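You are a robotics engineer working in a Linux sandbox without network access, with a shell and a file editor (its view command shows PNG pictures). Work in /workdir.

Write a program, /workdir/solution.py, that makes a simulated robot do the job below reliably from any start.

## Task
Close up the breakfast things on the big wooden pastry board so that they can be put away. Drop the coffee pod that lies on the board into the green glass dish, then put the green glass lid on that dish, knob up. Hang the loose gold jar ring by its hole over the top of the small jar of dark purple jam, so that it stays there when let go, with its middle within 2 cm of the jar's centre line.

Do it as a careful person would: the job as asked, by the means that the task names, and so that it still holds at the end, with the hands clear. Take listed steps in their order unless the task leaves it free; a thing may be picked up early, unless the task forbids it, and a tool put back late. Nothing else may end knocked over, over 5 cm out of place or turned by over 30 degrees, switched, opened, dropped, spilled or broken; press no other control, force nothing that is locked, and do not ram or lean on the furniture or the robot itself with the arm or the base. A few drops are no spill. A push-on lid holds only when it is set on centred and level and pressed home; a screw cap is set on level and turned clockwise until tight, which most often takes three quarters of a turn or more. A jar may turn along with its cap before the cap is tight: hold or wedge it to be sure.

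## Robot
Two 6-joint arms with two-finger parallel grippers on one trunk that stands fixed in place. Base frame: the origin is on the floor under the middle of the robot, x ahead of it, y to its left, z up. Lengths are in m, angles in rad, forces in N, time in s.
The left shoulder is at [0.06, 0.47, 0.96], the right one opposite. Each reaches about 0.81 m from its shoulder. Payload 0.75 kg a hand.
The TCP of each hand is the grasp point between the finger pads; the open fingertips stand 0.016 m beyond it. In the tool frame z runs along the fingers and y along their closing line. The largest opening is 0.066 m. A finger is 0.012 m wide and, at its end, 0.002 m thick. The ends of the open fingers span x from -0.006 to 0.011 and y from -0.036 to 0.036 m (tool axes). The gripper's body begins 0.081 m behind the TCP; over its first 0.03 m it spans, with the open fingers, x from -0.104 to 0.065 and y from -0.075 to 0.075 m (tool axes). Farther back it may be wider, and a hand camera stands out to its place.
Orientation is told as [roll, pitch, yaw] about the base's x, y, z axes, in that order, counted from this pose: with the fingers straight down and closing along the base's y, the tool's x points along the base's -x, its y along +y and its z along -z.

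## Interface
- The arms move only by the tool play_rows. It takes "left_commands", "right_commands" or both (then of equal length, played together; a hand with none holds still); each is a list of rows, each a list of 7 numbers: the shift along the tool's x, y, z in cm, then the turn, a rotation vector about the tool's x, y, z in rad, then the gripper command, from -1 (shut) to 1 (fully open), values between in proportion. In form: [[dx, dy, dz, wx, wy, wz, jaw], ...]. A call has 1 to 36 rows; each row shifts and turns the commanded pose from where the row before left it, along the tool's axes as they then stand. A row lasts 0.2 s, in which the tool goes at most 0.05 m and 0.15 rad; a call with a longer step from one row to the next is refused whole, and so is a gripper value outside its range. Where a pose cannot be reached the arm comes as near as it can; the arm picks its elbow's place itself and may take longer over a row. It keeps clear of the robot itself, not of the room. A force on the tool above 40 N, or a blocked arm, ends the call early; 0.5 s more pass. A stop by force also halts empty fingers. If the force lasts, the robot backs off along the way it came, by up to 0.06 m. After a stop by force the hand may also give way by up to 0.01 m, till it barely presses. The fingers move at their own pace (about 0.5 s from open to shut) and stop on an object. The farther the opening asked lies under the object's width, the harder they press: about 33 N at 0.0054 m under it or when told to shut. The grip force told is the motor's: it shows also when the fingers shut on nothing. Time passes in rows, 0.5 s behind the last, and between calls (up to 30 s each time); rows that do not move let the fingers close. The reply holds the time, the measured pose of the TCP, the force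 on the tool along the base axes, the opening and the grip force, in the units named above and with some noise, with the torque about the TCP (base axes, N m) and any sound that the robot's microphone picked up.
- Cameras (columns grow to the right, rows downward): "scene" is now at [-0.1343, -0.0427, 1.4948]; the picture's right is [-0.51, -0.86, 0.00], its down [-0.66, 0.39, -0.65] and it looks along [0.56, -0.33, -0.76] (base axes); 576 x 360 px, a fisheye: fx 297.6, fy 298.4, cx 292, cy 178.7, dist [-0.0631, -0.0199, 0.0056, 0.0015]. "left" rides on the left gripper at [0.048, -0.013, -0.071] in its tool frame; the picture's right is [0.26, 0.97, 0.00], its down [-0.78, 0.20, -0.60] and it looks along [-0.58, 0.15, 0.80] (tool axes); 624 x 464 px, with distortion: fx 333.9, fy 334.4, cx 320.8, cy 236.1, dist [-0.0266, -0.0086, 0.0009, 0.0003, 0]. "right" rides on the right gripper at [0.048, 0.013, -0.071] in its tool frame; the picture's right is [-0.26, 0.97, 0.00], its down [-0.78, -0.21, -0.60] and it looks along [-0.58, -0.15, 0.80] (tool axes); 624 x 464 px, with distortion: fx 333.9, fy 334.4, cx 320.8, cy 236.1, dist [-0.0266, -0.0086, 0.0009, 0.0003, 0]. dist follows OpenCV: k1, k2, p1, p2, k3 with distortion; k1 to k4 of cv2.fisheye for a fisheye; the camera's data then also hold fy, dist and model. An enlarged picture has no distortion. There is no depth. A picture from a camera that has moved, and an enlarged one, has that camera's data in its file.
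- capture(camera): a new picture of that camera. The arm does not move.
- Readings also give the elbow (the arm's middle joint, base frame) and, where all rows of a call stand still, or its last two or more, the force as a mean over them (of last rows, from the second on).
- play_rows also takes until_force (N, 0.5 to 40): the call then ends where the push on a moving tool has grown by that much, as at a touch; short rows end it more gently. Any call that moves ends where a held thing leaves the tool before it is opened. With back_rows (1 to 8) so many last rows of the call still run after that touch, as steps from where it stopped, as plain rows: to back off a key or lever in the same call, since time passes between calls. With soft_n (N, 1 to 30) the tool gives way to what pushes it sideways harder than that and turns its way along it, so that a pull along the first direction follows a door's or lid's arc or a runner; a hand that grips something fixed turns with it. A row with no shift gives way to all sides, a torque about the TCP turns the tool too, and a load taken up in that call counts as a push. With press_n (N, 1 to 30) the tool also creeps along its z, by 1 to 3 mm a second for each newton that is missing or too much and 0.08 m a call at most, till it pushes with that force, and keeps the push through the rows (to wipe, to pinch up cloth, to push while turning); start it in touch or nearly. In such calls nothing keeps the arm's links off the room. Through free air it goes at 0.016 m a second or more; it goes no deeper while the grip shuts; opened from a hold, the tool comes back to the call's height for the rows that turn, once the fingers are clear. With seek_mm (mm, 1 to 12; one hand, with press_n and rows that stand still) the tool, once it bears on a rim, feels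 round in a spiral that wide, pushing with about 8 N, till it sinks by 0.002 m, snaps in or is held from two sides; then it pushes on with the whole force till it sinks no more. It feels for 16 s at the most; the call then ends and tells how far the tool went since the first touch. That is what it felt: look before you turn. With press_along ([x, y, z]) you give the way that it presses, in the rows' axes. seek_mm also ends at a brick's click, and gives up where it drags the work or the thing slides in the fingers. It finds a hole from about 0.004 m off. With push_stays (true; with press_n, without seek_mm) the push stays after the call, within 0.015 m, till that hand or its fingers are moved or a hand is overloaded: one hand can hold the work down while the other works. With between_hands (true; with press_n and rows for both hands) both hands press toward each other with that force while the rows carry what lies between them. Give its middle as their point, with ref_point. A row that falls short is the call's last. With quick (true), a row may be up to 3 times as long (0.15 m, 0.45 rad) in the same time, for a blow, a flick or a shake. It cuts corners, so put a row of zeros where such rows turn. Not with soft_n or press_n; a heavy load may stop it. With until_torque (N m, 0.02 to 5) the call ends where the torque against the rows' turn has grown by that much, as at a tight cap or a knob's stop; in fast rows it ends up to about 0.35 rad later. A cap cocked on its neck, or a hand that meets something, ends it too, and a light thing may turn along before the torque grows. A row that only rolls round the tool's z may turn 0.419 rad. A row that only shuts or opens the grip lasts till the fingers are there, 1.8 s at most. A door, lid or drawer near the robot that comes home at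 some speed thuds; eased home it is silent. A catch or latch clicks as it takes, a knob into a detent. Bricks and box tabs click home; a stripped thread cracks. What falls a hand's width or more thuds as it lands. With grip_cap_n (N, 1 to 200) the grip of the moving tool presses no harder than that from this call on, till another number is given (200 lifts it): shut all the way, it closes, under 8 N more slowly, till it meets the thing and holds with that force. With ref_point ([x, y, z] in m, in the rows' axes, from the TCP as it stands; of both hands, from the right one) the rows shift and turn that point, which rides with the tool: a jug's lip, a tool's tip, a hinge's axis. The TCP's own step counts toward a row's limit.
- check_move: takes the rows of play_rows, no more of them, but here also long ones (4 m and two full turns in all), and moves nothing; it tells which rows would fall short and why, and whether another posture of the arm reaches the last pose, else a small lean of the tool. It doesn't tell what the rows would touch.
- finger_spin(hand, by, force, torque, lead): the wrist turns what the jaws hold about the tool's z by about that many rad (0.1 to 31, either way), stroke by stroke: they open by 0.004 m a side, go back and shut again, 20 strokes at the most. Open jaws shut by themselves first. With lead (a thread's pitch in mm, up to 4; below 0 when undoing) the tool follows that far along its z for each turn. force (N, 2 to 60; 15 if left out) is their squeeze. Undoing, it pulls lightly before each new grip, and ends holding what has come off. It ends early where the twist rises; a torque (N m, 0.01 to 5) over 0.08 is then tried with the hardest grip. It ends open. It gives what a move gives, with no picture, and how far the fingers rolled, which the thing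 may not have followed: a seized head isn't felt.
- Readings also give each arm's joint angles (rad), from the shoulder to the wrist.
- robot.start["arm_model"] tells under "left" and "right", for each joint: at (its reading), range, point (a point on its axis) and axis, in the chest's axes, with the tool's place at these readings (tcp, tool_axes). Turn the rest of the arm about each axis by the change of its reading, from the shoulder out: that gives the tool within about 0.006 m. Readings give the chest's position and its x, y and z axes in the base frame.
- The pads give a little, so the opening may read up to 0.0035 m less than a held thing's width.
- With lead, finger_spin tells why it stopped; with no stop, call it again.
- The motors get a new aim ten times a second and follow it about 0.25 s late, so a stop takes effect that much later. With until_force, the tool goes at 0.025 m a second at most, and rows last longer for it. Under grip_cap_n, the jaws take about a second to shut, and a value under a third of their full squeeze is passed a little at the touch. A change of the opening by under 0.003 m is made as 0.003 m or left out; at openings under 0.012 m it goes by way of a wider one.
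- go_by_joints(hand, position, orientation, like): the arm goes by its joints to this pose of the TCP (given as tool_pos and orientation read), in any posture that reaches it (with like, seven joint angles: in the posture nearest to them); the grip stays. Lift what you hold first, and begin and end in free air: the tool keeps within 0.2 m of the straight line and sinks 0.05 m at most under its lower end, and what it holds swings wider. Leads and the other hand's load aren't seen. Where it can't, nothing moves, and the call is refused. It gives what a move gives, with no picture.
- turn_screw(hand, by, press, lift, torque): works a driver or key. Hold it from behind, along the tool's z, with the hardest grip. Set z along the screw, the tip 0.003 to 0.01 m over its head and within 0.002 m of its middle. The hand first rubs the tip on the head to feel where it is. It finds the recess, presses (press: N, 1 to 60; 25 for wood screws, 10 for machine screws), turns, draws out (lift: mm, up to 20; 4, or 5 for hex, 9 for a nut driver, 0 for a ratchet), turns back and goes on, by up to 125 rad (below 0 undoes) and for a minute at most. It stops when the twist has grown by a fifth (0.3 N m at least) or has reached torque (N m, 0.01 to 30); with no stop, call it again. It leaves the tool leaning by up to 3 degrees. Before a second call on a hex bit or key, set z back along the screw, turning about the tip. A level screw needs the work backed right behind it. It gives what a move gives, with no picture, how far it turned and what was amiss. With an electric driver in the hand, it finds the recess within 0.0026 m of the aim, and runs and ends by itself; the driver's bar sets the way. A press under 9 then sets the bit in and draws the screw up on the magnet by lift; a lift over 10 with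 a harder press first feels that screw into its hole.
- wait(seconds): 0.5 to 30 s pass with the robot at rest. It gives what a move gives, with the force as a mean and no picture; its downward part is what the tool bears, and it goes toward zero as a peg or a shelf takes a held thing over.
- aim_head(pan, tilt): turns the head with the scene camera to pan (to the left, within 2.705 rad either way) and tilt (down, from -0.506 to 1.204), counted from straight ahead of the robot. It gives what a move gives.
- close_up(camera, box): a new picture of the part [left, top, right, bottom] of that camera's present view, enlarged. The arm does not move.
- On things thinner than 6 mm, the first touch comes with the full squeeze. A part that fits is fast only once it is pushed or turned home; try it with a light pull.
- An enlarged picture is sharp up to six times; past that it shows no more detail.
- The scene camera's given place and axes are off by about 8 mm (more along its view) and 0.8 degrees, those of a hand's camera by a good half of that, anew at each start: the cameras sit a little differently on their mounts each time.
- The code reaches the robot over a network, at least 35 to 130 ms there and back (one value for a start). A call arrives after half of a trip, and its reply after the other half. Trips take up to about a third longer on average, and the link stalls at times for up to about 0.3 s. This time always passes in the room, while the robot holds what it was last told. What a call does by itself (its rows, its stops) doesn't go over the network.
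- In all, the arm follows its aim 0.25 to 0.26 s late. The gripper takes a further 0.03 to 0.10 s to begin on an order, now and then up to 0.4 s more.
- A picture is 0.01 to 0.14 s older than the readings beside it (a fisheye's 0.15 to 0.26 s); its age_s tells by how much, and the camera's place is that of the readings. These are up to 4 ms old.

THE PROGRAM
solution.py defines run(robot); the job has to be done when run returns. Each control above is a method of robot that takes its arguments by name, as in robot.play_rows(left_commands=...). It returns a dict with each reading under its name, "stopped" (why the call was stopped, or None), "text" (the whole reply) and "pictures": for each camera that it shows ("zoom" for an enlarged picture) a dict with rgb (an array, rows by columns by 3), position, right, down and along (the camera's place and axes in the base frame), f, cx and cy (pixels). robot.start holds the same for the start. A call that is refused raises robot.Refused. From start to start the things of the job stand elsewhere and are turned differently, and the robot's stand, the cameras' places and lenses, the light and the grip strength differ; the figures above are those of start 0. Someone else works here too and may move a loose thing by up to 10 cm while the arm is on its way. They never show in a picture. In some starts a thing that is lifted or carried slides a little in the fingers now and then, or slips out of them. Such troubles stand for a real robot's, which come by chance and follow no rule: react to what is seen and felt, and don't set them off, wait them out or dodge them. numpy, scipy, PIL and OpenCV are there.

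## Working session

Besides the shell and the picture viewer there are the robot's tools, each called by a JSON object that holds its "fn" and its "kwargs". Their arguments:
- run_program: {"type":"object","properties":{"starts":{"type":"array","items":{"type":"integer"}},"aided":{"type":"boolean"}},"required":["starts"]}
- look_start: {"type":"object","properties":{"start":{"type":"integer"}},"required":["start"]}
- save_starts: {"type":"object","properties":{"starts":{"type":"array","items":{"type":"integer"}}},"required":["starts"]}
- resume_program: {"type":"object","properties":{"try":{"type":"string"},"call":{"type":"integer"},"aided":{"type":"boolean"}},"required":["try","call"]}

Start 0 reads:
time: 0.0
left_tool_pos: [0.3006, 0.4701, 1.1872]
left_orientation: [0.0, 0.009, 0.0]
left_force: [1.0, 0.0, 0.2]
left_torque: [-0.01, 0.03, -0.01]
left_gripper_width: 0.066
left_finger_force: 0.0
left_joint angles: [0.0, -0.298, 0.0, 1.449, 0.0, 2.002, -0.002]
left_elbow: [0.0289, 0.4699, 1.264]
right_tool_pos: [0.2545, -0.14, 1.1883]
right_orientation: [-0.008, 0.003, 0.0]
right_force: [-0.7, -0.1, 0.1]
right_torque: [0.0, 0.06, -0.03]
right_gripper_width: 0.066
right_finger_force: 0.1
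right_joint angles: [1.038, 0.222, 0.0, 0.833, -0.002, 2.098, 1.038]
right_elbow: [0.1228, -0.3631, 1.24]
chest position: [0.0001, -0.0, 0.9599]
chest axes: [[1.0, 0.0, 0.0], [0.0, 1.0, 0.0], [0.0, 0.0, 1.0]]
head pan, tilt: [-0.531, 0.864]
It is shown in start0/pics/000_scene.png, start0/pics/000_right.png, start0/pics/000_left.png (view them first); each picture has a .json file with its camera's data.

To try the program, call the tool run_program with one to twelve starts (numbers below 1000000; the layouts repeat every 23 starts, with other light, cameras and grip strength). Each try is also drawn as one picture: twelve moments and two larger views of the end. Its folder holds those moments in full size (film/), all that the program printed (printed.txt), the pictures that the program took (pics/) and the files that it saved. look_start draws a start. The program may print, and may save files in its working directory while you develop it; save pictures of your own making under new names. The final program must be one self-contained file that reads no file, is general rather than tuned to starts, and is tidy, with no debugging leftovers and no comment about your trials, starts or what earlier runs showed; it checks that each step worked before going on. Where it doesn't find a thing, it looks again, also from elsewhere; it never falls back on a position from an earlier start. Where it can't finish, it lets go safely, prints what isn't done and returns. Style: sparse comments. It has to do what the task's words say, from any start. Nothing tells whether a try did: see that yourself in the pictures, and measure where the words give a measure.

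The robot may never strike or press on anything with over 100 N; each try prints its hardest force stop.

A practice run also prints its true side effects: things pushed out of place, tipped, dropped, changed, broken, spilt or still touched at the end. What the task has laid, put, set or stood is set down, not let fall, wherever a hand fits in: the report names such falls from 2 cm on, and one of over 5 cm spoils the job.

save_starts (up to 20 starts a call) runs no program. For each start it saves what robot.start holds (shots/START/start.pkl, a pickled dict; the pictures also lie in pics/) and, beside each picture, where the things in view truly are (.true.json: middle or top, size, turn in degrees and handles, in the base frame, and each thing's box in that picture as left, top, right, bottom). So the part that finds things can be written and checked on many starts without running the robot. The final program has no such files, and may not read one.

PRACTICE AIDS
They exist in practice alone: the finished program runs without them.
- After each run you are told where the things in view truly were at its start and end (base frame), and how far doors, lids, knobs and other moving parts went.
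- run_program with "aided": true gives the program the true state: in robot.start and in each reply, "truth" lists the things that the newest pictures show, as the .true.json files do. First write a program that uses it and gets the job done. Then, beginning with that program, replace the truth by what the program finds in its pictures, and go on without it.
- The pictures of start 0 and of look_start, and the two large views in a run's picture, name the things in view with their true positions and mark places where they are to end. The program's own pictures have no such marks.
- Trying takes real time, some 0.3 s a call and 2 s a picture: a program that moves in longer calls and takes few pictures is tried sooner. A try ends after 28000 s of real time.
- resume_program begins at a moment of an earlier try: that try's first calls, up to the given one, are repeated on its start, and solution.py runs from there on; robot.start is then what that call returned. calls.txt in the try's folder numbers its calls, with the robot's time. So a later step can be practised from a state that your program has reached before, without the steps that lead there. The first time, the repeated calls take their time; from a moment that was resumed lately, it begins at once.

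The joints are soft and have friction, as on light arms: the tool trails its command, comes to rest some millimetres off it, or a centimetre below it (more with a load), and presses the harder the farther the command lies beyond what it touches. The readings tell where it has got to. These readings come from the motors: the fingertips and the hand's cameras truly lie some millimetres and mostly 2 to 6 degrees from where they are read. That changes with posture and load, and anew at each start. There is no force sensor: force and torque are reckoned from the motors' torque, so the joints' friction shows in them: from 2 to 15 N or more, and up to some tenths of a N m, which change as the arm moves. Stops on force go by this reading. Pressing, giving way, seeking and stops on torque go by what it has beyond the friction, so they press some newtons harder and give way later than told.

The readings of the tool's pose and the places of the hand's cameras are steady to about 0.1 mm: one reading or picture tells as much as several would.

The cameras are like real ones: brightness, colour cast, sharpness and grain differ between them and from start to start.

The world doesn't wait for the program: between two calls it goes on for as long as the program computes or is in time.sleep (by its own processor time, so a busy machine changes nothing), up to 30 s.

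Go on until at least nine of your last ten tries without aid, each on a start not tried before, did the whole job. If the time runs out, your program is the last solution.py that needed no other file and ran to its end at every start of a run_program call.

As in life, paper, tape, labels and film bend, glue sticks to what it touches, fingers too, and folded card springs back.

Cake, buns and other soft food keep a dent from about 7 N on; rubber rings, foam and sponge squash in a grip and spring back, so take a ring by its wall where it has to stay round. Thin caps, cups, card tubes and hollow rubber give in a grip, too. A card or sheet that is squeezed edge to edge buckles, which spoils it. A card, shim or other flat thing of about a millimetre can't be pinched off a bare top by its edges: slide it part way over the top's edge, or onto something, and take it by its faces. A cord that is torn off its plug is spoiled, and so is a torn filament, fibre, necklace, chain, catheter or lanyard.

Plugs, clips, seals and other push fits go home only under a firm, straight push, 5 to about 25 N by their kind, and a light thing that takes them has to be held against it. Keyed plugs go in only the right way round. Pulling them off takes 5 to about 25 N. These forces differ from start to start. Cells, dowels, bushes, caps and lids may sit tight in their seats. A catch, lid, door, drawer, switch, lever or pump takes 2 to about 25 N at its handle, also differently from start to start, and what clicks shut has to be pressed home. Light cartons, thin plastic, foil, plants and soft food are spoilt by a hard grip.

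```bash
cd /workdir; ls -laR . | head -50; cat start0/pics/*.json; nproc; python3 -c "import cv2, scipy, numpy; print(cv2.__version__, scipy.__version__, numpy.__version__)"; pip list 2>/dev/null
```

```text
.:
total 16
drwxr-xr-x  4 agent agent 4096 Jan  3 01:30 .
drwxr-xr-x 22 root  root  4096 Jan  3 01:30 ..
drwxr-xr-x  2 agent agent 4096 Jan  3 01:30 pics
drwxr-xr-x  3 agent agent 4096 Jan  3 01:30 start0

./pics:
total 8
drwxr-xr-x 2 agent agent 4096 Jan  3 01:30 .
drwxr-xr-x 4 agent agent 4096 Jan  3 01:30 ..

./start0:
total 12
drwxr-xr-x 3 agent agent 4096 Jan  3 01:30 .
drwxr-xr-x 4 agent agent 4096 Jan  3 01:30 ..
drwxr-xr-x 2 agent agent 4096 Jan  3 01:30 pics

./start0/pics:
total 1092
drwxr-xr-x 2 agent agent   4096 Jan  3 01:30 .
drwxr-xr-x 3 agent agent   4096 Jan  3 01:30 ..
-rw-r--r-- 1 agent agent    275 Jan  1  1970 000_left.json
-rw-r--r-- 1 agent agent 360500 Jan  1  1970 000_left.png
-rw-r--r-- 1 agent agent    278 Jan  1  1970 000_right.json
-rw-r--r-- 1 agent agent 371661 Jan  1  1970 000_right.png
-rw-r--r-- 1 agent agent    277 Jan  1  1970 000_scene.json
-rw-r--r-- 1 agent agent 356508 Jan  1  1970 000_scene.png
{"position": [0.2527, 0.4571, 1.2598], "right": [-0.2568, 0.9665, 0.0014], "down": [0.7812, 0.2068, 0.589], "along": [0.5691, 0.1523, -0.8081], "f": 333.9, "cx": 320.8, "cy": 236.1, "fy": 334.4, "dist": [-0.0266, -0.0086, 0.0009, 0.0003, 0], "model": "radial", "age_s": 0.05}{"position": [0.2064, -0.1276, 1.2585], "right": [0.2557, 0.9667, -0.011], "down": [0.7783, -0.1991, 0.5956], "along": [0.5735, -0.1609, -0.8032], "f": 333.9, "cx": 320.8, "cy": 236.1, "fy": 334.4, "dist": [-0.0266, -0.0086, 0.0009, 0.0003, 0], "model": "radial", "age_s": 0.03}{"position": [-0.1343, -0.0427, 1.4948], "right": [-0.5063, -0.8623, 0.0], "down": [-0.6557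, 0.385, -0.6495], "along": [0.5601, -0.3288, -0.7604], "f": 297.6, "cx": 292.0, "cy": 178.7, "fy": 298.4, "dist": [-0.0631, -0.0199, 0.0056, 0.0015], "model": "fisheye", "age_s": 0.215}2
4.12.0 1.16.1 2.3.5
```

View /workdir/start0/pics/000_scene.png

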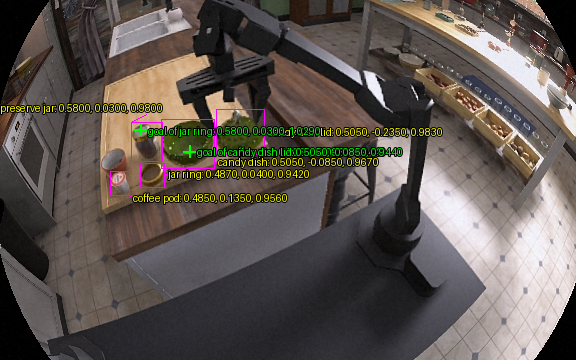

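View /workdir/start0/pics/000_right.png

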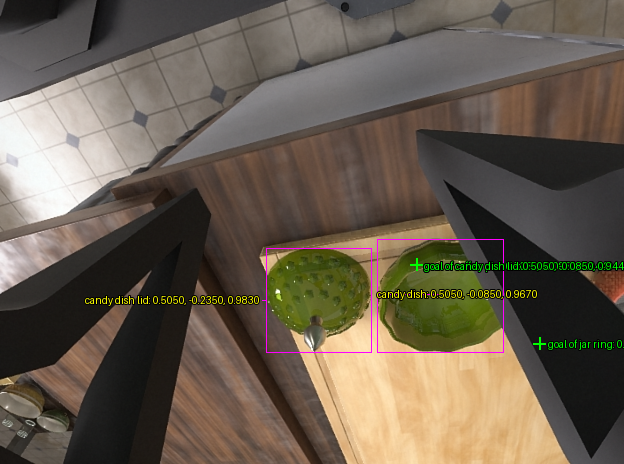

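View /workdir/start0/pics/000_left.png

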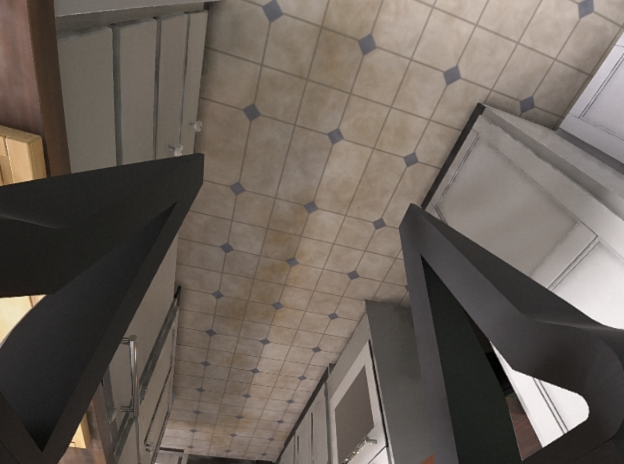

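{"fn": "save_starts", "kwargs": {"starts": [0,1,2,3,4,5,6,7,8,9,10,11,12,13,14,15,16,17,18,19]}}

```text
shots/0: start.pkl, pics/000_scene.true.json, pics/000_right.true.json, pics/000_left.true.json
shots/1: start.pkl, pics/000_scene.true.json, pics/000_right.true.json, pics/000_left.true.json
shots/2: start.pkl, pics/000_scene.true.json, pics/000_right.true.json, pics/000_left.true.json
shots/3: start.pkl, pics/000_scene.true.json, pics/000_right.true.json, pics/000_left.true.json
shots/4: start.pkl, pics/000_scene.true.json, pics/000_right.true.json, pics/000_left.true.json
shots/5: start.pkl, pics/000_scene.true.json, pics/000_right.true.json, pics/000_left.true.json
shots/6: start.pkl, pics/000_scene.true.json, pics/000_right.true.json, pics/000_left.true.json
shots/7: start.pkl, pics/000_scene.true.json, pics/000_right.true.json, pics/000_left.true.json
shots/8: start.pkl, pics/000_scene.true.json, pics/000_right.true.json, pics/000_left.true.json
shots/9: start.pkl, pics/000_scene.true.json, pics/000_right.true.json, pics/000_left.true.json
shots/10: start.pkl, pics/000_scene.true.json, pics/000_right.true.json, pics/000_left.true.json
shots/11: start.pkl, pics/000_scene.true.json, pics/000_right.true.json, pics/000_left.true.json
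shots/12: start.pkl, pics/000_scene.true.json, pics/000_right.true.json, pics/000_left.true.json
shots/13: start.pkl, pics/000_scene.true.json, pics/000_right.true.json, pics/000_left.true.json
shots/14: start.pkl, pics/000_scene.true.json, pics/000_right.true.json, pics/000_left.true.json
shots/15: start.pkl, pics/000_scene.true.json, pics/000_right.true.json, pics/000_left.true.json
shots/16: start.pkl, pics/000_scene.true.json, pics/000_right.true.json, pics/000_left.true.json
shots/17: start.pkl, pics/000_scene.true.json, pics/000_right.true.json, pics/000_left.true.json
shots/18: start.pkl, pics/000_scene.true.json, pics/000_right.true.json, pics/000_left.true.json
shots/19: start.pkl, pics/000_scene.true.json, pics/000_right.true.json, pics/000_left.true.json
```

{"fn": "save_starts", "kwargs": {"starts": [20,21,22,23,24,25,26,27,28,29,30,31,32,33,34,35,36,37,38,39]}}

```text
shots/20: start.pkl, pics/000_scene.true.json, pics/000_right.true.json, pics/000_left.true.json
shots/21: start.pkl, pics/000_scene.true.json, pics/000_right.true.json, pics/000_left.true.json
shots/22: start.pkl, pics/000_scene.true.json, pics/000_right.true.json, pics/000_left.true.json
shots/23: start.pkl, pics/000_scene.true.json, pics/000_right.true.json, pics/000_left.true.json
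shots/24: start.pkl, pics/000_scene.true.json, pics/000_right.true.json, pics/000_left.true.json
shots/25: start.pkl, pics/000_scene.true.json, pics/000_right.true.json, pics/000_left.true.json
shots/26: start.pkl, pics/000_scene.true.json, pics/000_right.true.json, pics/000_left.true.json
shots/27: start.pkl, pics/000_scene.true.json, pics/000_right.true.json, pics/000_left.true.json
shots/28: start.pkl, pics/000_scene.true.json, pics/000_right.true.json, pics/000_left.true.json
shots/29: start.pkl, pics/000_scene.true.json, pics/000_right.true.json, pics/000_left.true.json
shots/30: start.pkl, pics/000_scene.true.json, pics/000_right.true.json, pics/000_left.true.json
shots/31: start.pkl, pics/000_scene.true.json, pics/000_right.true.json, pics/000_left.true.json
shots/32: start.pkl, pics/000_scene.true.json, pics/000_right.true.json, pics/000_left.true.json
shots/33: start.pkl, pics/000_scene.true.json, pics/000_right.true.json, pics/000_left.true.json
shots/34: start.pkl, pics/000_scene.true.json, pics/000_right.true.json, pics/000_left.true.json
shots/35: start.pkl, pics/000_scene.true.json, pics/000_right.true.json, pics/000_left.true.json
shots/36: start.pkl, pics/000_scene.true.json, pics/000_right.true.json, pics/000_left.true.json
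shots/37: start.pkl, pics/000_scene.true.json, pics/000_right.true.json, pics/000_left.true.json
shots/38: start.pkl, pics/000_scene.true.json, pics/000_right.true.json, pics/000_left.true.json
shots/39: start.pkl, pics/000_scene.true.json, pics/000_right.true.json, pics/000_left.true.json
```

```bash
cd /workdir; ls shots/0 shots/0/pics; cat shots/0/pics/000_scene.true.json; echo; python3 -c "
import pickle, pprint
d=pickle.load(open('shots/0/start.pkl','rb'))
for k,v in d.items():
    if k=='pictures':
        for c,p in v.items(): print(c,{a:(b.shape if hasattr(b,'shape') else b) for a,b in p.items()})
    else: print(k); pprint.pprint(v,width=200)
"
```

```text
shots/0:
pics
start.pkl

shots/0/pics:
000_left.json
000_left.png
000_left.true.json
000_right.json
000_right.png
000_right.true.json
000_scene.json
000_scene.png
000_scene.true.json
{"time_s": 0.0, "things": [{"name": "coffee pod", "centre": [0.485, 0.135, 0.956], "size": [0.051, 0.048, 0.044], "yaw": 0.0, "tilt": 0, "foot_top_z": [0.934, 0.978], "box": [110, 171, 129, 195]}, {"name": "candy dish", "centre": [0.505, -0.085, 0.967], "size": [0.148, 0.144, 0.066], "yaw": 0.0, "tilt": 0, "foot_top_z": [0.934, 1.0], "box": [161, 119, 214, 168]}, {"name": "candy dish lid", "centre": [0.505, -0.235, 0.983], "size": [0.142, 0.142, 0.098], "yaw": 0.0, "tilt": 0, "foot_top_z": [0.934, 1.032], "handles": [[0.505, -0.235, 1.009]], "box": [216, 109, 264, 154]}, {"name": "jar ring", "centre": [0.487, 0.04, 0.942], "size": [0.069, 0.071, 0.016], "yaw": 0.0, "tilt": 0, "foot_top_z": [0.934, 0.95], "box": [140, 163, 164, 187]}, {"name": "preserve jar", "centre": [0.58, 0.03, 0.98], "size": [0.07, 0.067, 0.092], "yaw": 0.0, "tilt": 0, "foot_top_z": [0.934, 1.026], "box": [131, 122, 162, 161]}]}
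stopped
None
text
('time: 0.0\n'
 'left_tool_pos: [0.3006, 0.4701, 1.1872]\n'
 'left_orientation: [0.0, 0.009, 0.0]\n'
 'left_force: [1.0, 0.0, 0.2]\n'
 'left_torque: [-0.01, 0.03, -0.01]\n'
 'left_gripper_width: 0.066\n'
 'left_finger_force: 0.0\n'
 'left_joint angles: [0.0, -0.298, 0.0, 1.449, 0.0, 2.002, -0.002]\n'
 'left_elbow: [0.0289, 0.4699, 1.264]\n'
 'right_tool_pos: [0.2545, -0.14, 1.1883]\n'
 'right_orientation: [-0.008, 0.003, 0.0]\n'
 'right_force: [-0.7, -0.1, 0.1]\n'
 'right_torque: [0.0, 0.06, -0.03]\n'
 'right_gripper_width: 0.066\n'
 'right_finger_force: 0.1\n'
 'right_joint angles: [1.038, 0.222, 0.0, 0.833, -0.002, 2.098, 1.038]\n'
 'right_elbow: [0.1228, -0.3631, 1.24]\n'
 'chest position: [0.0001, -0.0, 0.9599]\n'
 'chest axes: [[1.0, 0.0, 0.0], [0.0, 1.0, 0.0], [0.0, 0.0, 1.0]]\n'
 'head pan, tilt: [-0.531, 0.864]')
time
0.0
left_tool_pos
[0.3006, 0.4701, 1.1872]
left_orientation
[0.0, 0.009, 0.0]
left_force
[1.0, 0.0, 0.2]
left_torque
[-0.01, 0.03, -0.01]
left_gripper_width
0.066
left_finger_force
0.0
left_joint angles
[0.0, -0.298, 0.0, 1.449, 0.0, 2.002, -0.002]
left_elbow
[0.0289, 0.4699, 1.264]
right_tool_pos
[0.2545, -0.14, 1.1883]
right_orientation
[-0.008, 0.003, 0.0]
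right_force
[-0.7, -0.1, 0.1]
right_torque
[0.0, 0.06, -0.03]
right_gripper_width
0.066
right_finger_force
0.1
right_joint angles
[1.038, 0.222, 0.0, 0.833, -0.002, 2.098, 1.038]
right_elbow
[0.1228, -0.3631, 1.24]
chest position
[0.0001, -0.0, 0.9599]
chest axes
[[1.0, 0.0, 0.0], [0.0, 1.0, 0.0], [0.0, 0.0, 1.0]]
head pan, tilt
[-0.531, 0.864]
scene {'position': (3,), 'right': (3,), 'down': (3,), 'along': (3,), 'f': 297.6, 'cx': 292.0, 'cy': 178.7, 'fy': 298.4, 'dist': (4,), 'model': 'fisheye', 'age_s': 0.215, 'rgb': (360, 576, 3)}
right {'position': (3,), 'right': (3,), 'down': (3,), 'along': (3,), 'f': 333.9, 'cx': 320.8, 'cy': 236.1, 'fy': 334.4, 'dist': (5,), 'model': 'radial', 'age_s': 0.03, 'rgb': (464, 624, 3)}
left {'position': (3,), 'right': (3,), 'down': (3,), 'along': (3,), 'f': 333.9, 'cx': 320.8, 'cy': 236.1, 'fy': 334.4, 'dist': (5,), 'model': 'radial', 'age_s': 0.05, 'rgb': (464, 624, 3)}
arm_model
{'left': {'at': [-0.00017, -0.2988, 0.0, 1.44793, -0.00052, 2.00172, -0.00157],
          'axis': [[0.0, 0.0, -1.0], [-0.0002, 1.0, 0.0], [0.0, 0.0, 0.0], [-0.0002, 1.0, 0.0], [-0.9124, -0.0002, -0.4093], [-0.0004, 1.0, 0.0005], [0.0092, -0.0005, 1.0]],
          'point': [[0.06, 0.47, -0.0481], [0.06, 0.47, 0.0], [0.06, 0.47, 0.0], [0.0286, 0.47, 0.3042], [0.2111, 0.47, 0.3861], [0.3023, 0.47, 0.427], [0.3014, 0.4701, 0.3223]],
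          'range': [[-3.05433, 3.05433], [-1.81514, 1.22173], [0.0, 0.0], [0.03491, 3.10669], [-3.05433, 3.05433], [-1.8326, 2.19911], [-3.05433, 3.05433]],
          'slides': [False, False, False, False, False, False, False],
          'tcp': [0.3006, 0.4701, 0.2273],
          'tool_axes': [[-1.0, 0.0003, 0.0084], [0.0003, 1.0, 0.0005], [-0.0084, 0.0005, -1.0]]},
 'right': {'at': [1.03882, 0.22131, 0.0, 0.83235, -0.00105, 2.09736, 1.03812],
           'axis': [[0.0, 0.0, 1.0], [-0.8618, 0.5073, 0.0], [0.0, 0.0, 0.0], [-0.8618, 0.5073, 0.0], [0.441, 0.7491, 0.4943], [-0.8615, 0.5078, -0.001], [-0.0039, -0.0086, -1.0]],
           'point': [[0.06, -0.47, -0.0481], [0.06, -0.47, 0.0], [0.06, -0.47, 0.0], [0.1229, -0.3632, 0.2796], [0.2111, -0.2133, 0.3785], [0.2552, -0.1384, 0.4279], [0.2548, -0.1393, 0.3232]],
           'range': [[-3.05433, 3.05433], [-1.81514, 1.22173], [0.0, 0.0], [0.03491, 3.10669], [-3.05433, 3.05433], [-1.8326, 2.19911], [-3.05433, 3.05433]],
           'slides': [False, False, False, False, False, False, False],
           'tcp': [0.2545, -0.1401, 0.2282],
           'tool_axes': [[-1.0, 0.0006, 0.0031], [0.0006, 1.0, -0.0086], [-0.0031, -0.0086, -1.0]]}}
```

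```bash
cd /workdir; cat > tab.py <<'E'
import json,pickle,sys
import numpy as np
for s in range(40):
    d=pickle.load(open(f'shots/{s}/start.pkl','rb'))
    t=json.load(open(f'shots/{s}/pics/000_scene.true.json'))
    T={x['name']:x for x in t['things']}
    o=f'{s:2d} '
    for n in ['coffee pod','candy dish','candy dish lid','jar ring','preserve jar']:
        if n in T: o+=f"{n[-4:]} {T[n]['centre'][0]:.3f},{T[n]['centre'][1]:6.3f} y{T[n]['yaw']:4.0f}| "
        else: o+=n+' -- |'
    o+=f" z0={T['candy dish']['foot_top_z'][0]} R{d['right_tool_pos']} L{d['left_tool_pos']} {d['head pan, tilt']} {d['chest position']}"
    o+=str([n for n in T if n not in ['coffee pod','candy dish','candy dish lid','jar ring','preserve jar']])
    print(o)
print()
for s in range(24):
    t=json.load(open(f'shots/{s}/pics/000_scene.true.json'))
    print(s,[(x['name'][-4:],x['size']) for x in t['things']])
E
python3 tab.py
python3 -c "
from PIL import Image
for k in range(2):
    im=Image.new('RGB',(576*3,360*4))
    for i in range(12):
        s=k*12+i
        im.paste(Image.open(f'shots/{s}/pics/000_scene.png'),((i%3)*576,(i//3)*360))
    im.save(f'pics/m{k}.png')
"
```

```text
 0  pod 0.485, 0.135 y   0| dish 0.505,-0.085 y   0|  lid 0.505,-0.235 y   0| ring 0.487, 0.040 y   0|  jar 0.580, 0.030 y   0|  z0=0.934 R[0.2545, -0.14, 1.1883] L[0.3006, 0.4701, 1.1872] [-0.531, 0.864] [0.0001, -0.0, 0.9599][]
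 1  pod 0.421, 0.135 y   0| dish 0.441,-0.085 y   0|  lid 0.441,-0.235 y   0| ring 0.423, 0.040 y   0|  jar 0.516, 0.030 y   0|  z0=0.934 R[0.2597, -0.1285, 1.1876] L[0.3004, 0.4698, 1.1817] [-0.497, 0.56] [0.0001, 0.0, 0.96]['ramekin']
 2  pod 0.380, 0.135 y   0| dish 0.400,-0.085 y   0|  lid 0.400,-0.235 y   0| ring 0.382, 0.040 y   0|  jar 0.475, 0.030 y   0|  z0=0.934 R[0.2534, -0.1419, 1.1875] L[0.3003, 0.4703, 1.1826] [-0.335, 0.482] [-0.0, -0.0001, 0.96]['ramekin']
 3  pod 0.441, 0.235 y   0| dish 0.461, 0.015 y   0|  lid 0.461,-0.135 y   0| ring 0.443, 0.140 y   0|  jar 0.536, 0.130 y   0|  z0=0.934 R[0.3001, -0.4697, 1.1577] L[0.2912, 0.2026, 1.1882] [0.265, 0.611] [0.0001, -0.0001, 0.9601]['ramekin']
 4  pod 0.459, 0.135 y   0| dish 0.479,-0.085 y   0|  lid 0.479,-0.235 y   0| ring 0.461, 0.040 y   0|  jar 0.554, 0.030 y   0|  z0=0.934 R[0.2606, -0.1288, 1.1872] L[0.2675, 0.1125, 1.1867] [-0.134, 0.672] [0.0, -0.0001, 0.9601]['ramekin']
 5  pod 0.380, 0.185 y   0| dish 0.400,-0.035 y   0|  lid 0.400,-0.185 y   0| ring 0.382, 0.090 y   0|  jar 0.475, 0.080 y   0|  z0=0.934 R[0.3002, -0.4708, 1.1576] L[0.2676, 0.112, 1.1862] [0.225, 0.935] [-0.0001, -0.0001, 0.9599]['ramekin']
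 6  pod 0.389, 0.235 y   0| dish 0.409, 0.015 y   0|  lid 0.409,-0.135 y   0| ring 0.391, 0.140 y   0|  jar 0.484, 0.130 y   0|  z0=0.934 R[0.3004, -0.4706, 1.1572] L[0.3019, 0.1866, 1.1879] [-0.213, 0.517] [0.0001, -0.0002, 0.9598]['ramekin']
 7  pod 0.394, 0.135 y   0| dish 0.414,-0.085 y   0|  lid 0.414,-0.235 y   0| ring 0.396, 0.040 y   0|  jar 0.489, 0.030 y   0|  z0=0.934 R[0.2528, -0.1425, 1.1867] L[0.2664, 0.1144, 1.1875] [0.258, 0.531] [-0.0, 0.0, 0.96]['ramekin']
 8  pod 0.457, 0.235 y   0| dish 0.477, 0.015 y   0|  lid 0.477,-0.135 y   0| ring 0.459, 0.140 y   0|  jar 0.552, 0.130 y   0|  z0=0.934 R[0.3001, -0.4706, 1.1575] L[0.2561, 0.1366, 1.1872] [0.019, 0.642] [0.0002, -0.0, 0.96]['ramekin']
 9  pod 0.475, 0.185 y   0| dish 0.495,-0.035 y   0|  lid 0.495,-0.185 y   0| ring 0.477, 0.090 y   0|  jar 0.570, 0.080 y   0|  z0=0.934 R[0.3001, -0.4703, 1.158] L[0.3003, 0.4696, 1.1568] [-0.433, 1.031] [-0.0001, -0.0001, 0.9601]['ramekin']
10  pod 0.400, 0.135 y   0| dish 0.420,-0.085 y   0|  lid 0.420,-0.235 y   0| ring 0.402, 0.040 y   0|  jar 0.495, 0.030 y   0|  z0=0.934 R[0.2668, -0.1163, 1.1864] L[0.3008, 0.4701, 1.1854] [-0.394, 1.028] [-0.0001, -0.0, 0.9599]['ramekin']
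11  pod 0.489, 0.185 y   0| dish 0.509,-0.035 y   0|  lid 0.509,-0.185 y   0| ring 0.491, 0.090 y   0|  jar 0.584, 0.080 y   0|  z0=0.934 R[0.2999, -0.4703, 1.1579] L[0.2551, 0.139, 1.1872] [0.016, 0.524] [0.0001, -0.0002, 0.9599]['ramekin']
12  pod 0.555, 0.226 y   0| dish 0.575, 0.006 y   0|  lid 0.575,-0.144 y   0| ring 0.557, 0.131 y   0|  jar 0.650, 0.121 y   0|  z0=0.934 R[0.2998, -0.4701, 1.1571] L[0.2537, 0.1417, 1.1877] [0.403, 0.771] [-0.0001, -0.0001, 0.9601][]
13  pod 0.474, 0.185 y   0| dish 0.494,-0.035 y   0|  lid 0.494,-0.185 y   0| ring 0.476, 0.090 y   0|  jar 0.569, 0.080 y   0|  z0=0.934 R[0.3004, -0.4706, 1.1577] L[0.2616, 0.1269, 1.1881] [-0.188, 0.92] [0.0001, -0.0001, 0.9599]['ramekin']
14  pod 0.495, 0.185 y   0| dish 0.515,-0.035 y   0|  lid 0.515,-0.185 y   0| ring 0.497, 0.090 y   0|  jar 0.590, 0.080 y   0|  z0=0.934 R[0.3001, -0.4703, 1.1574] L[0.2629, 0.1228, 1.1883] [-0.225, 0.956] [0.0, -0.0, 0.96]['ramekin']
15  pod 0.503, 0.135 y   0| dish 0.523,-0.085 y   0|  lid 0.523,-0.235 y   0| ring 0.505, 0.040 y   0|  jar 0.598, 0.030 y   0|  z0=0.934 R[0.2611, -0.1267, 1.1875] L[0.3001, 0.47, 1.1847] [-0.393, 0.888] [-0.0001, -0.0003, 0.96][]
16  pod 0.463, 0.185 y   0| dish 0.483,-0.035 y   0|  lid 0.483,-0.185 y   0| ring 0.465, 0.090 y   0|  jar 0.558, 0.080 y   0|  z0=0.934 R[0.3003, -0.4702, 1.1579] L[0.3002, 0.4701, 1.1579] [0.339, 0.714] [-0.0002, -0.0, 0.96]['ramekin']
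17  pod 0.464, 0.135 y   0| dish 0.484,-0.085 y   0|  lid 0.484,-0.235 y   0| ring 0.466, 0.040 y   0|  jar 0.559, 0.030 y   0|  z0=0.934 R[0.2535, -0.1429, 1.1875] L[0.3008, 0.47, 1.1857] [-0.412, 0.864] [0.0001, 0.0001, 0.9601][]
18  pod 0.494, 0.185 y   0| dish 0.514,-0.035 y   0|  lid 0.514,-0.185 y   0| ring 0.496, 0.090 y   0|  jar 0.589, 0.080 y   0|  z0=0.934 R[0.3005, -0.4701, 1.1579] L[0.2673, 0.1157, 1.1882] [0.063, 0.66] [-0.0001, -0.0002, 0.96]['ramekin']
19  pod 0.555, 0.159 y   0| dish 0.575,-0.061 y   0|  lid 0.575,-0.211 y   0| ring 0.557, 0.064 y   0|  jar 0.650, 0.054 y   0|  z0=0.934 R[0.2571, -0.1353, 1.1875] L[0.2619, 0.1274, 1.1872] [-0.045, 0.857] [0.0, -0.0001, 0.96][]
20  pod 0.481, 0.135 y   0| dish 0.501,-0.085 y   0|  lid 0.501,-0.235 y   0| ring 0.483, 0.040 y   0|  jar 0.576, 0.030 y   0|  z0=0.934 R[0.3003, -0.4706, 1.1575] L[0.3, 0.4697, 1.157] [0.113, 0.864] [0.0, 0.0, 0.9601][]
21  pod 0.505, 0.185 y   0| dish 0.525,-0.035 y   0|  lid 0.525,-0.185 y   0| ring 0.507, 0.090 y   0|  jar 0.600, 0.080 y   0|  z0=0.934 R[0.3001, -0.47, 1.1579] L[0.3003, 0.4704, 1.1575] [-0.412, 0.702] [-0.0001, 0.0002, 0.9601][]
22  pod 0.451, 0.235 y   0| dish 0.471, 0.015 y   0|  lid 0.471,-0.135 y   0| ring 0.453, 0.140 y   0|  jar 0.546, 0.130 y   0|  z0=0.934 R[0.2997, -0.4704, 1.1571] L[0.2536, 0.1419, 1.1875] [-0.379, 0.672] [0.0001, 0.0, 0.9601]['ramekin']
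23  pod 0.485, 0.135 y   0| dish 0.505,-0.085 y   0|  lid 0.505,-0.235 y   0| ring 0.487, 0.040 y   0|  jar 0.580, 0.030 y   0|  z0=0.934 R[0.2999, -0.4705, 1.158] L[0.3002, 0.4697, 1.1576] [-0.119, 0.792] [0.0003, -0.0001, 0.9601][]
24  pod 0.421, 0.135 y   0| dish 0.441,-0.085 y   0|  lid 0.441,-0.235 y   0| ring 0.423, 0.040 y   0|  jar 0.516, 0.030 y   0|  z0=0.934 R[0.2506, -0.1457, 1.1874] L[0.267, 0.1145, 1.1865] [-0.483, 0.443] [-0.0001, -0.0, 0.9599]['ramekin']
25  pod 0.380, 0.135 y   0| dish 0.400,-0.085 y   0|  lid 0.400,-0.235 y   0| ring 0.382, 0.040 y   0|  jar 0.475, 0.030 y   0|  z0=0.934 R[0.2575, -0.1338, 1.1871] L[0.3006, 0.4703, 1.1827] [-0.433, 0.78] [0.0001, -0.0001, 0.9599]['ramekin']
26  pod 0.441, 0.235 y   0| dish 0.461, 0.015 y   0|  lid 0.461,-0.135 y   0| ring 0.443, 0.140 y   0|  jar 0.536, 0.130 y   0|  z0=0.934 R[0.2999, -0.4696, 1.1574] L[0.3049, 0.1812, 1.1877] [0.319, 0.41] [-0.0001, 0.0001, 0.96]['ramekin']
27  pod 0.459, 0.135 y   0| dish 0.479,-0.085 y   0|  lid 0.479,-0.235 y   0| ring 0.461, 0.040 y   0|  jar 0.554, 0.030 y   0|  z0=0.934 R[0.3001, -0.47, 1.1577] L[0.3002, 0.4705, 1.1577] [-0.038, 0.803] [0.0001, 0.0, 0.9601][]
28  pod 0.380, 0.185 y   0| dish 0.400,-0.035 y   0|  lid 0.400,-0.185 y   0| ring 0.382, 0.090 y   0|  jar 0.475, 0.080 y   0|  z0=0.934 R[0.3003, -0.4709, 1.1574] L[0.2548, 0.1392, 1.1878] [-0.18, 0.922] [-0.0, 0.0, 0.96]['ramekin']
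29  pod 0.389, 0.235 y   0| dish 0.409, 0.015 y   0|  lid 0.409,-0.135 y   0| ring 0.391, 0.140 y   0|  jar 0.484, 0.130 y   0|  z0=0.934 R[0.3002, -0.4704, 1.1573] L[0.2583, 0.1334, 1.1873] [-0.363, 0.66] [0.0001, -0.0001, 0.9599]['ramekin']
30  pod 0.394, 0.135 y   0| dish 0.414,-0.085 y   0|  lid 0.414,-0.235 y   0| ring 0.396, 0.040 y   0|  jar 0.489, 0.030 y   0|  z0=0.934 R[0.2521, -0.1442, 1.1868] L[0.3005, 0.4707, 1.1842] [0.202, 0.848] [0.0001, 0.0001, 0.9599]['ramekin']
31  pod 0.457, 0.235 y   0| dish 0.477, 0.015 y   0|  lid 0.477,-0.135 y   0| ring 0.459, 0.140 y   0|  jar 0.552, 0.130 y   0|  z0=0.934 R[0.3, -0.4706, 1.1574] L[0.2989, 0.1901, 1.1877] [-0.035, 0.611] [0.0, 0.0003, 0.9599]['ramekin']
32  pod 0.475, 0.185 y   0| dish 0.495,-0.035 y   0|  lid 0.495,-0.185 y   0| ring 0.477, 0.090 y   0|  jar 0.570, 0.080 y   0|  z0=0.934 R[0.3003, -0.4704, 1.1579] L[0.2525, 0.1432, 1.187] [-0.18, 0.365] [0.0002, 0.0001, 0.96]['ramekin']
33  pod 0.400, 0.135 y   0| dish 0.420,-0.085 y   0|  lid 0.420,-0.235 y   0| ring 0.402, 0.040 y   0|  jar 0.495, 0.030 y   0|  z0=0.934 R[0.2626, -0.1251, 1.1867] L[0.3008, 0.4704, 1.1857] [0.236, 0.443] [0.0001, 0.0, 0.96]['ramekin']
34  pod 0.489, 0.185 y   0| dish 0.509,-0.035 y   0|  lid 0.509,-0.185 y   0| ring 0.491, 0.090 y   0|  jar 0.584, 0.080 y   0|  z0=0.934 R[0.266, -0.1165, 1.1876] L[0.2528, 0.1432, 1.1872] [0.082, 0.36] [-0.0001, -0.0001, 0.9599]['ramekin']
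35  pod 0.555, 0.226 y   0| dish 0.575, 0.006 y   0|  lid 0.575,-0.144 y   0| ring 0.557, 0.131 y   0|  jar 0.650, 0.121 y   0|  z0=0.934 R[0.2998, -0.4701, 1.1571] L[0.2654, 0.119, 1.1873] [0.321, 1.023] [0.0001, 0.0001, 0.9602][]
36  pod 0.474, 0.185 y   0| dish 0.494,-0.035 y   0|  lid 0.494,-0.185 y   0| ring 0.476, 0.090 y   0|  jar 0.569, 0.080 y   0|  z0=0.934 R[0.2618, -0.1256, 1.1875] L[0.2611, 0.1281, 1.1882] [0.07, 0.705] [-0.0001, 0.0001, 0.9601]['ramekin']
37  pod 0.495, 0.185 y   0| dish 0.515,-0.035 y   0|  lid 0.515,-0.185 y   0| ring 0.497, 0.090 y   0|  jar 0.590, 0.080 y   0|  z0=0.934 R[0.2999, -0.4704, 1.1574] L[0.2999, 0.47, 1.1582] [-0.08, 0.728] [-0.0001, 0.0, 0.9601]['ramekin']
38  pod 0.503, 0.135 y   0| dish 0.523,-0.085 y   0|  lid 0.523,-0.235 y   0| ring 0.505, 0.040 y   0|  jar 0.598, 0.030 y   0|  z0=0.934 R[0.2662, -0.1163, 1.1878] L[0.3, 0.47, 1.185] [-0.335, 0.569] [-0.0001, 0.0001, 0.9602][]
39  pod 0.463, 0.185 y   0| dish 0.483,-0.035 y   0|  lid 0.483,-0.185 y   0| ring 0.465, 0.090 y   0|  jar 0.558, 0.080 y   0|  z0=0.934 R[0.2626, -0.1238, 1.1875] L[0.26, 0.1278, 1.1876] [-0.309, 0.922] [0.0, -0.0002, 0.96]['ramekin']

0 [(' pod', [0.051, 0.048, 0.044]), ('dish', [0.148, 0.144, 0.066]), (' lid', [0.142, 0.142, 0.098]), ('ring', [0.069, 0.071, 0.016]), (' jar', [0.07, 0.067, 0.092])]
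1 [(' pod', [0.051, 0.048, 0.044]), ('dish', [0.148, 0.144, 0.066]), (' lid', [0.142, 0.142, 0.098]), ('ring', [0.069, 0.071, 0.016]), (' jar', [0.07, 0.067, 0.092]), ('ekin', [0.086, 0.082, 0.045])]
2 [(' pod', [0.051, 0.048, 0.044]), ('dish', [0.148, 0.144, 0.066]), (' lid', [0.142, 0.142, 0.098]), ('ring', [0.069, 0.071, 0.016]), (' jar', [0.07, 0.067, 0.092]), ('ekin', [0.086, 0.082, 0.045])]
3 [(' pod', [0.051, 0.048, 0.044]), ('dish', [0.148, 0.144, 0.066]), (' lid', [0.142, 0.142, 0.098]), ('ring', [0.069, 0.071, 0.016]), (' jar', [0.07, 0.067, 0.092]), ('ekin', [0.086, 0.082, 0.045])]
4 [(' pod', [0.051, 0.048, 0.044]), ('dish', [0.148, 0.144, 0.066]), (' lid', [0.142, 0.142, 0.098]), ('ring', [0.069, 0.071, 0.016]), (' jar', [0.07, 0.067, 0.092]), ('ekin', [0.086, 0.082, 0.045])]
5 [(' pod', [0.051, 0.048, 0.044]), ('dish', [0.148, 0.144, 0.066]), (' lid', [0.142, 0.142, 0.098]), ('ring', [0.069, 0.071, 0.016]), (' jar', [0.07, 0.067, 0.092]), ('ekin', [0.086, 0.082, 0.045])]
6 [(' pod', [0.051, 0.048, 0.044]), ('dish', [0.148, 0.144, 0.066]), (' lid', [0.142, 0.142, 0.098]), ('ring', [0.069, 0.071, 0.016]), (' jar', [0.07, 0.067, 0.092]), ('ekin', [0.086, 0.082, 0.045])]
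7 [(' pod', [0.051, 0.048, 0.044]), ('dish', [0.148, 0.144, 0.066]), (' lid', [0.142, 0.142, 0.098]), ('ring', [0.069, 0.071, 0.016]), (' jar', [0.07, 0.067, 0.092]), ('ekin', [0.086, 0.082, 0.045])]
8 [(' pod', [0.051, 0.048, 0.044]), ('dish', [0.148, 0.144, 0.066]), (' lid', [0.142, 0.142, 0.098]), ('ring', [0.069, 0.071, 0.016]), (' jar', [0.07, 0.067, 0.092]), ('ekin', [0.086, 0.082, 0.045])]
9 [(' pod', [0.051, 0.048, 0.044]), ('dish', [0.148, 0.144, 0.066]), (' lid', [0.142, 0.142, 0.098]), ('ring', [0.069, 0.071, 0.016]), (' jar', [0.07, 0.067, 0.092]), ('ekin', [0.086, 0.082, 0.045])]
10 [(' pod', [0.051, 0.048, 0.044]), ('dish', [0.148, 0.144, 0.066]), (' lid', [0.142, 0.142, 0.098]), ('ring', [0.069, 0.071, 0.016]), (' jar', [0.07, 0.067, 0.092]), ('ekin', [0.086, 0.082, 0.045])]
11 [(' pod', [0.051, 0.048, 0.044]), ('dish', [0.148, 0.144, 0.066]), (' lid', [0.142, 0.142, 0.098]), ('ring', [0.069, 0.071, 0.016]), (' jar', [0.07, 0.067, 0.092]), ('ekin', [0.086, 0.082, 0.045])]
12 [(' pod', [0.051, 0.048, 0.044]), ('dish', [0.148, 0.144, 0.066]), (' lid', [0.142, 0.142, 0.098]), ('ring', [0.069, 0.071, 0.016]), (' jar', [0.07, 0.067, 0.092])]
13 [(' pod', [0.051, 0.048, 0.044]), ('dish', [0.148, 0.144, 0.066]), (' lid', [0.142, 0.142, 0.098]), ('ring', [0.069, 0.071, 0.016]), (' jar', [0.07, 0.067, 0.092]), ('ekin', [0.086, 0.082, 0.045])]
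14 [(' pod', [0.051, 0.048, 0.044]), ('dish', [0.148, 0.144, 0.066]), (' lid', [0.142, 0.142, 0.098]), ('ring', [0.069, 0.071, 0.016]), (' jar', [0.07, 0.067, 0.092]), ('ekin', [0.086, 0.082, 0.045])]
15 [(' pod', [0.051, 0.048, 0.044]), ('dish', [0.148, 0.144, 0.066]), (' lid', [0.142, 0.142, 0.098]), ('ring', [0.069, 0.071, 0.016]), (' jar', [0.07, 0.067, 0.092])]
16 [(' pod', [0.051, 0.048, 0.044]), ('dish', [0.148, 0.144, 0.066]), (' lid', [0.142, 0.142, 0.098]), ('ring', [0.069, 0.071, 0.016]), (' jar', [0.07, 0.067, 0.092]), ('ekin', [0.086, 0.082, 0.045])]
17 [(' pod', [0.051, 0.048, 0.044]), ('dish', [0.148, 0.144, 0.066]), (' lid', [0.142, 0.142, 0.098]), ('ring', [0.069, 0.071, 0.016]), (' jar', [0.07, 0.067, 0.092])]
18 [(' pod', [0.051, 0.048, 0.044]), ('dish', [0.148, 0.144, 0.066]), (' lid', [0.142, 0.142, 0.098]), ('ring', [0.069, 0.071, 0.016]), (' jar', [0.07, 0.067, 0.092]), ('ekin', [0.086, 0.082, 0.045])]
19 [(' pod', [0.051, 0.048, 0.044]), ('dish', [0.148, 0.144, 0.066]), (' lid', [0.142, 0.142, 0.098]), ('ring', [0.069, 0.071, 0.016]), (' jar', [0.07, 0.067, 0.092])]
20 [(' pod', [0.051, 0.048, 0.044]), ('dish', [0.148, 0.144, 0.066]), (' lid', [0.142, 0.142, 0.098]), ('ring', [0.069, 0.071, 0.016]), (' jar', [0.07, 0.067, 0.092])]
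21 [(' pod', [0.051, 0.048, 0.044]), ('dish', [0.148, 0.144, 0.066]), (' lid', [0.142, 0.142, 0.098]), ('ring', [0.069, 0.071, 0.016]), (' jar', [0.07, 0.067, 0.092])]
22 [(' pod', [0.051, 0.048, 0.044]), ('dish', [0.148, 0.144, 0.066]), (' lid', [0.142, 0.142, 0.098]), ('ring', [0.069, 0.071, 0.016]), (' jar', [0.07, 0.067, 0.092]), ('ekin', [0.086, 0.082, 0.045])]
23 [(' pod', [0.051, 0.048, 0.044]), ('dish', [0.148, 0.144, 0.066]), (' lid', [0.142, 0.142, 0.098]), ('ring', [0.069, 0.071, 0.016]), (' jar', [0.07, 0.067, 0.092])]
```

View /workdir/pics/m0.png

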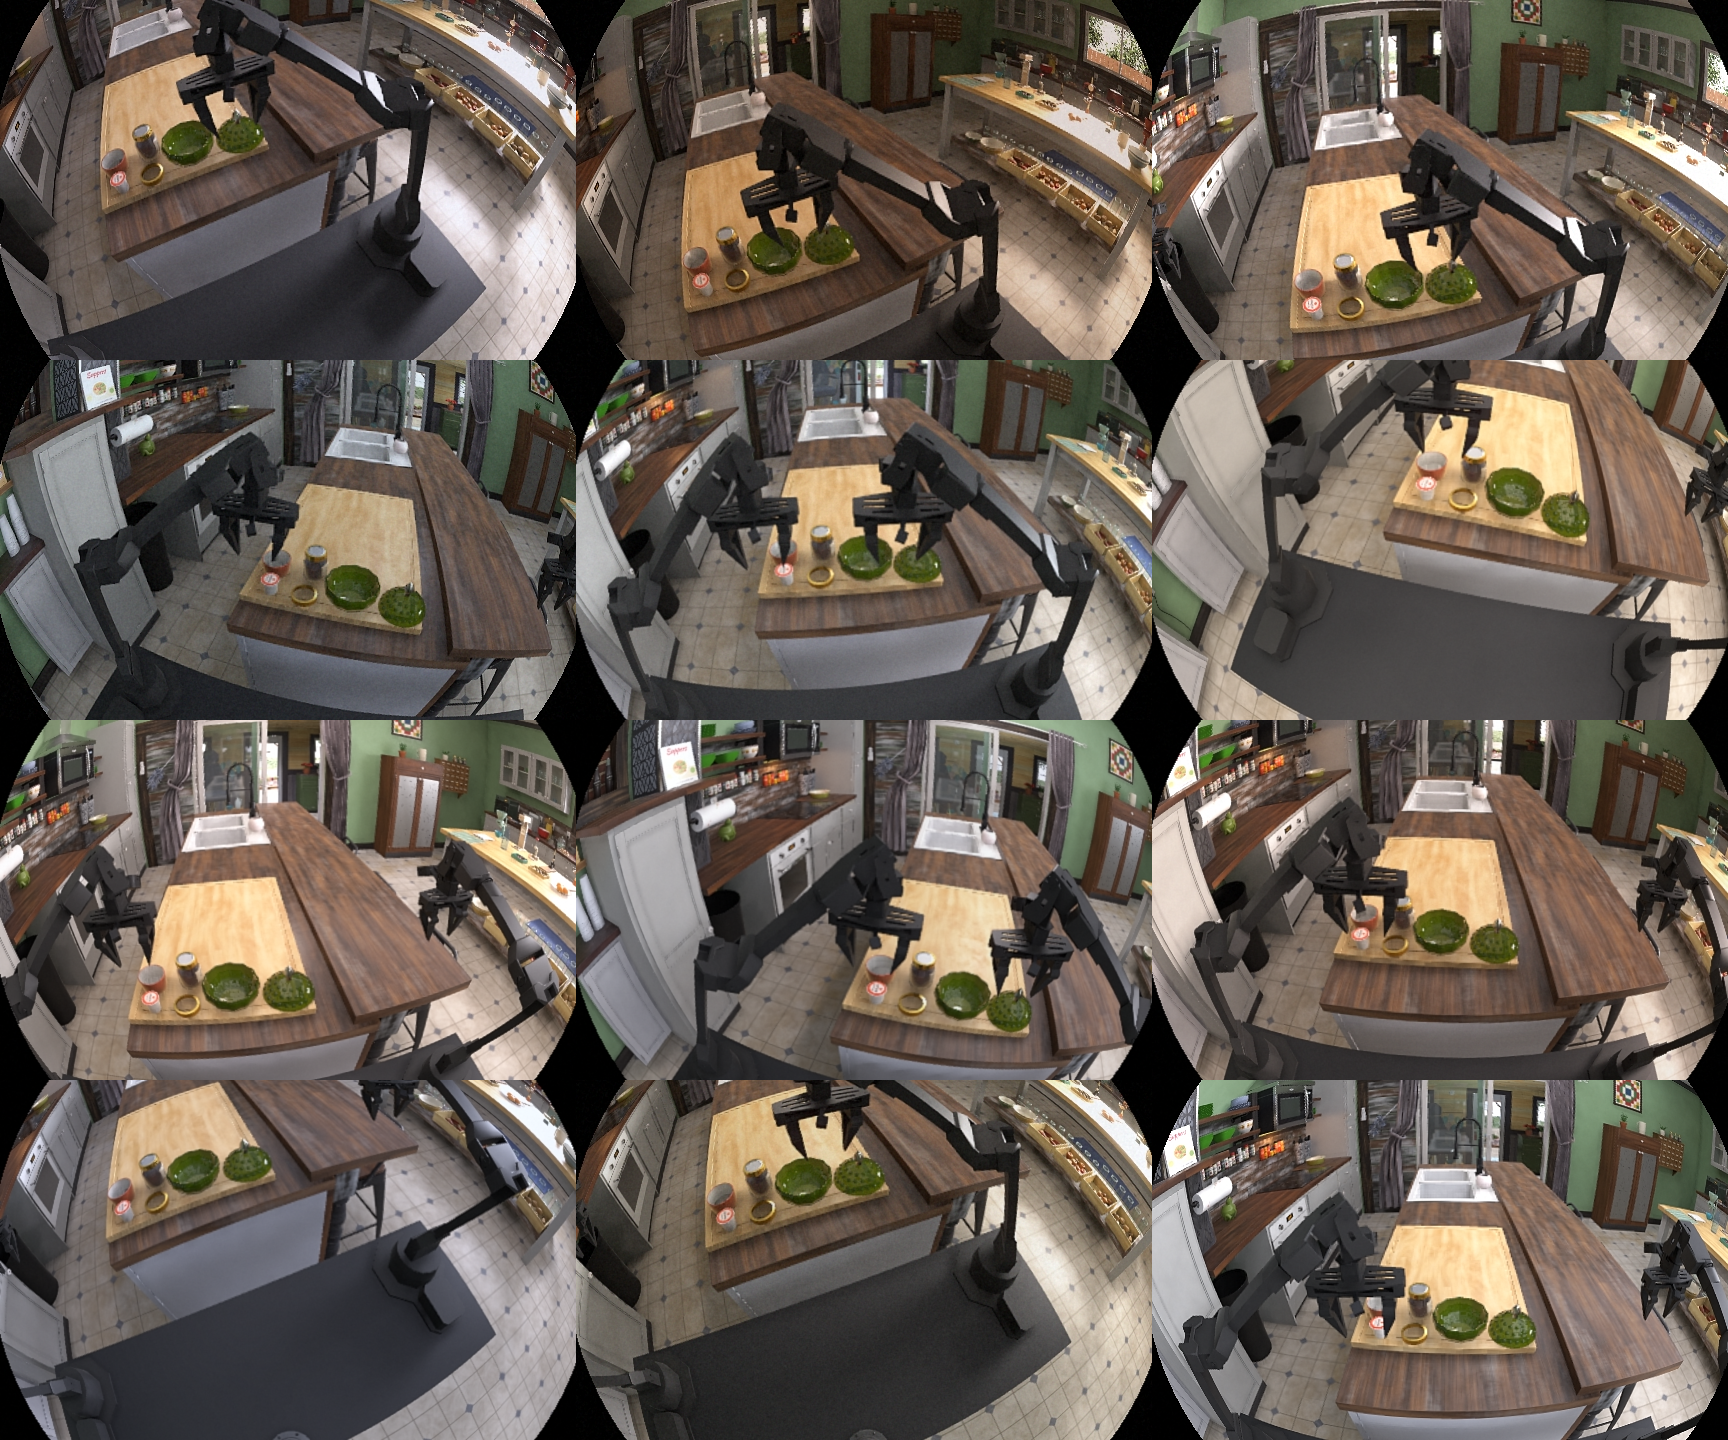

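```bash
cd /workdir; cat > solution.py <<'E'
import numpy as np, pickle
def run(robot):
    print(robot.start.get('truth'))
    r=robot.aim_head(pan=0.0,tilt=0.75)
    print(r['text']); print(r.keys(), list(r.get('pictures',{}).keys()))
    r=robot.capture(camera='scene')
    print(r['text']); print(r.keys())
    p=r['pictures']['scene']
    print({k:v for k,v in p.items() if k!='rgb'})
    T={t['name']:t for t in r['truth']} if isinstance(r['truth'],list) else r['truth']
    print(T)
    for n,t in T.items():
        b=t.get('box')
        if b is None: continue
        cx,cy=(b[0]+b[2])/2,(b[1]+b[3])/2
        r=robot.close_up(camera='scene',box=[int(cx-48),int(cy-30),int(cx+48),int(cy+30)])
        print(n,r['text'],{k:(v if k!='rgb' else v.shape) for k,v in r['pictures']['zoom'].items()})
E
```

```text
(no output)
```

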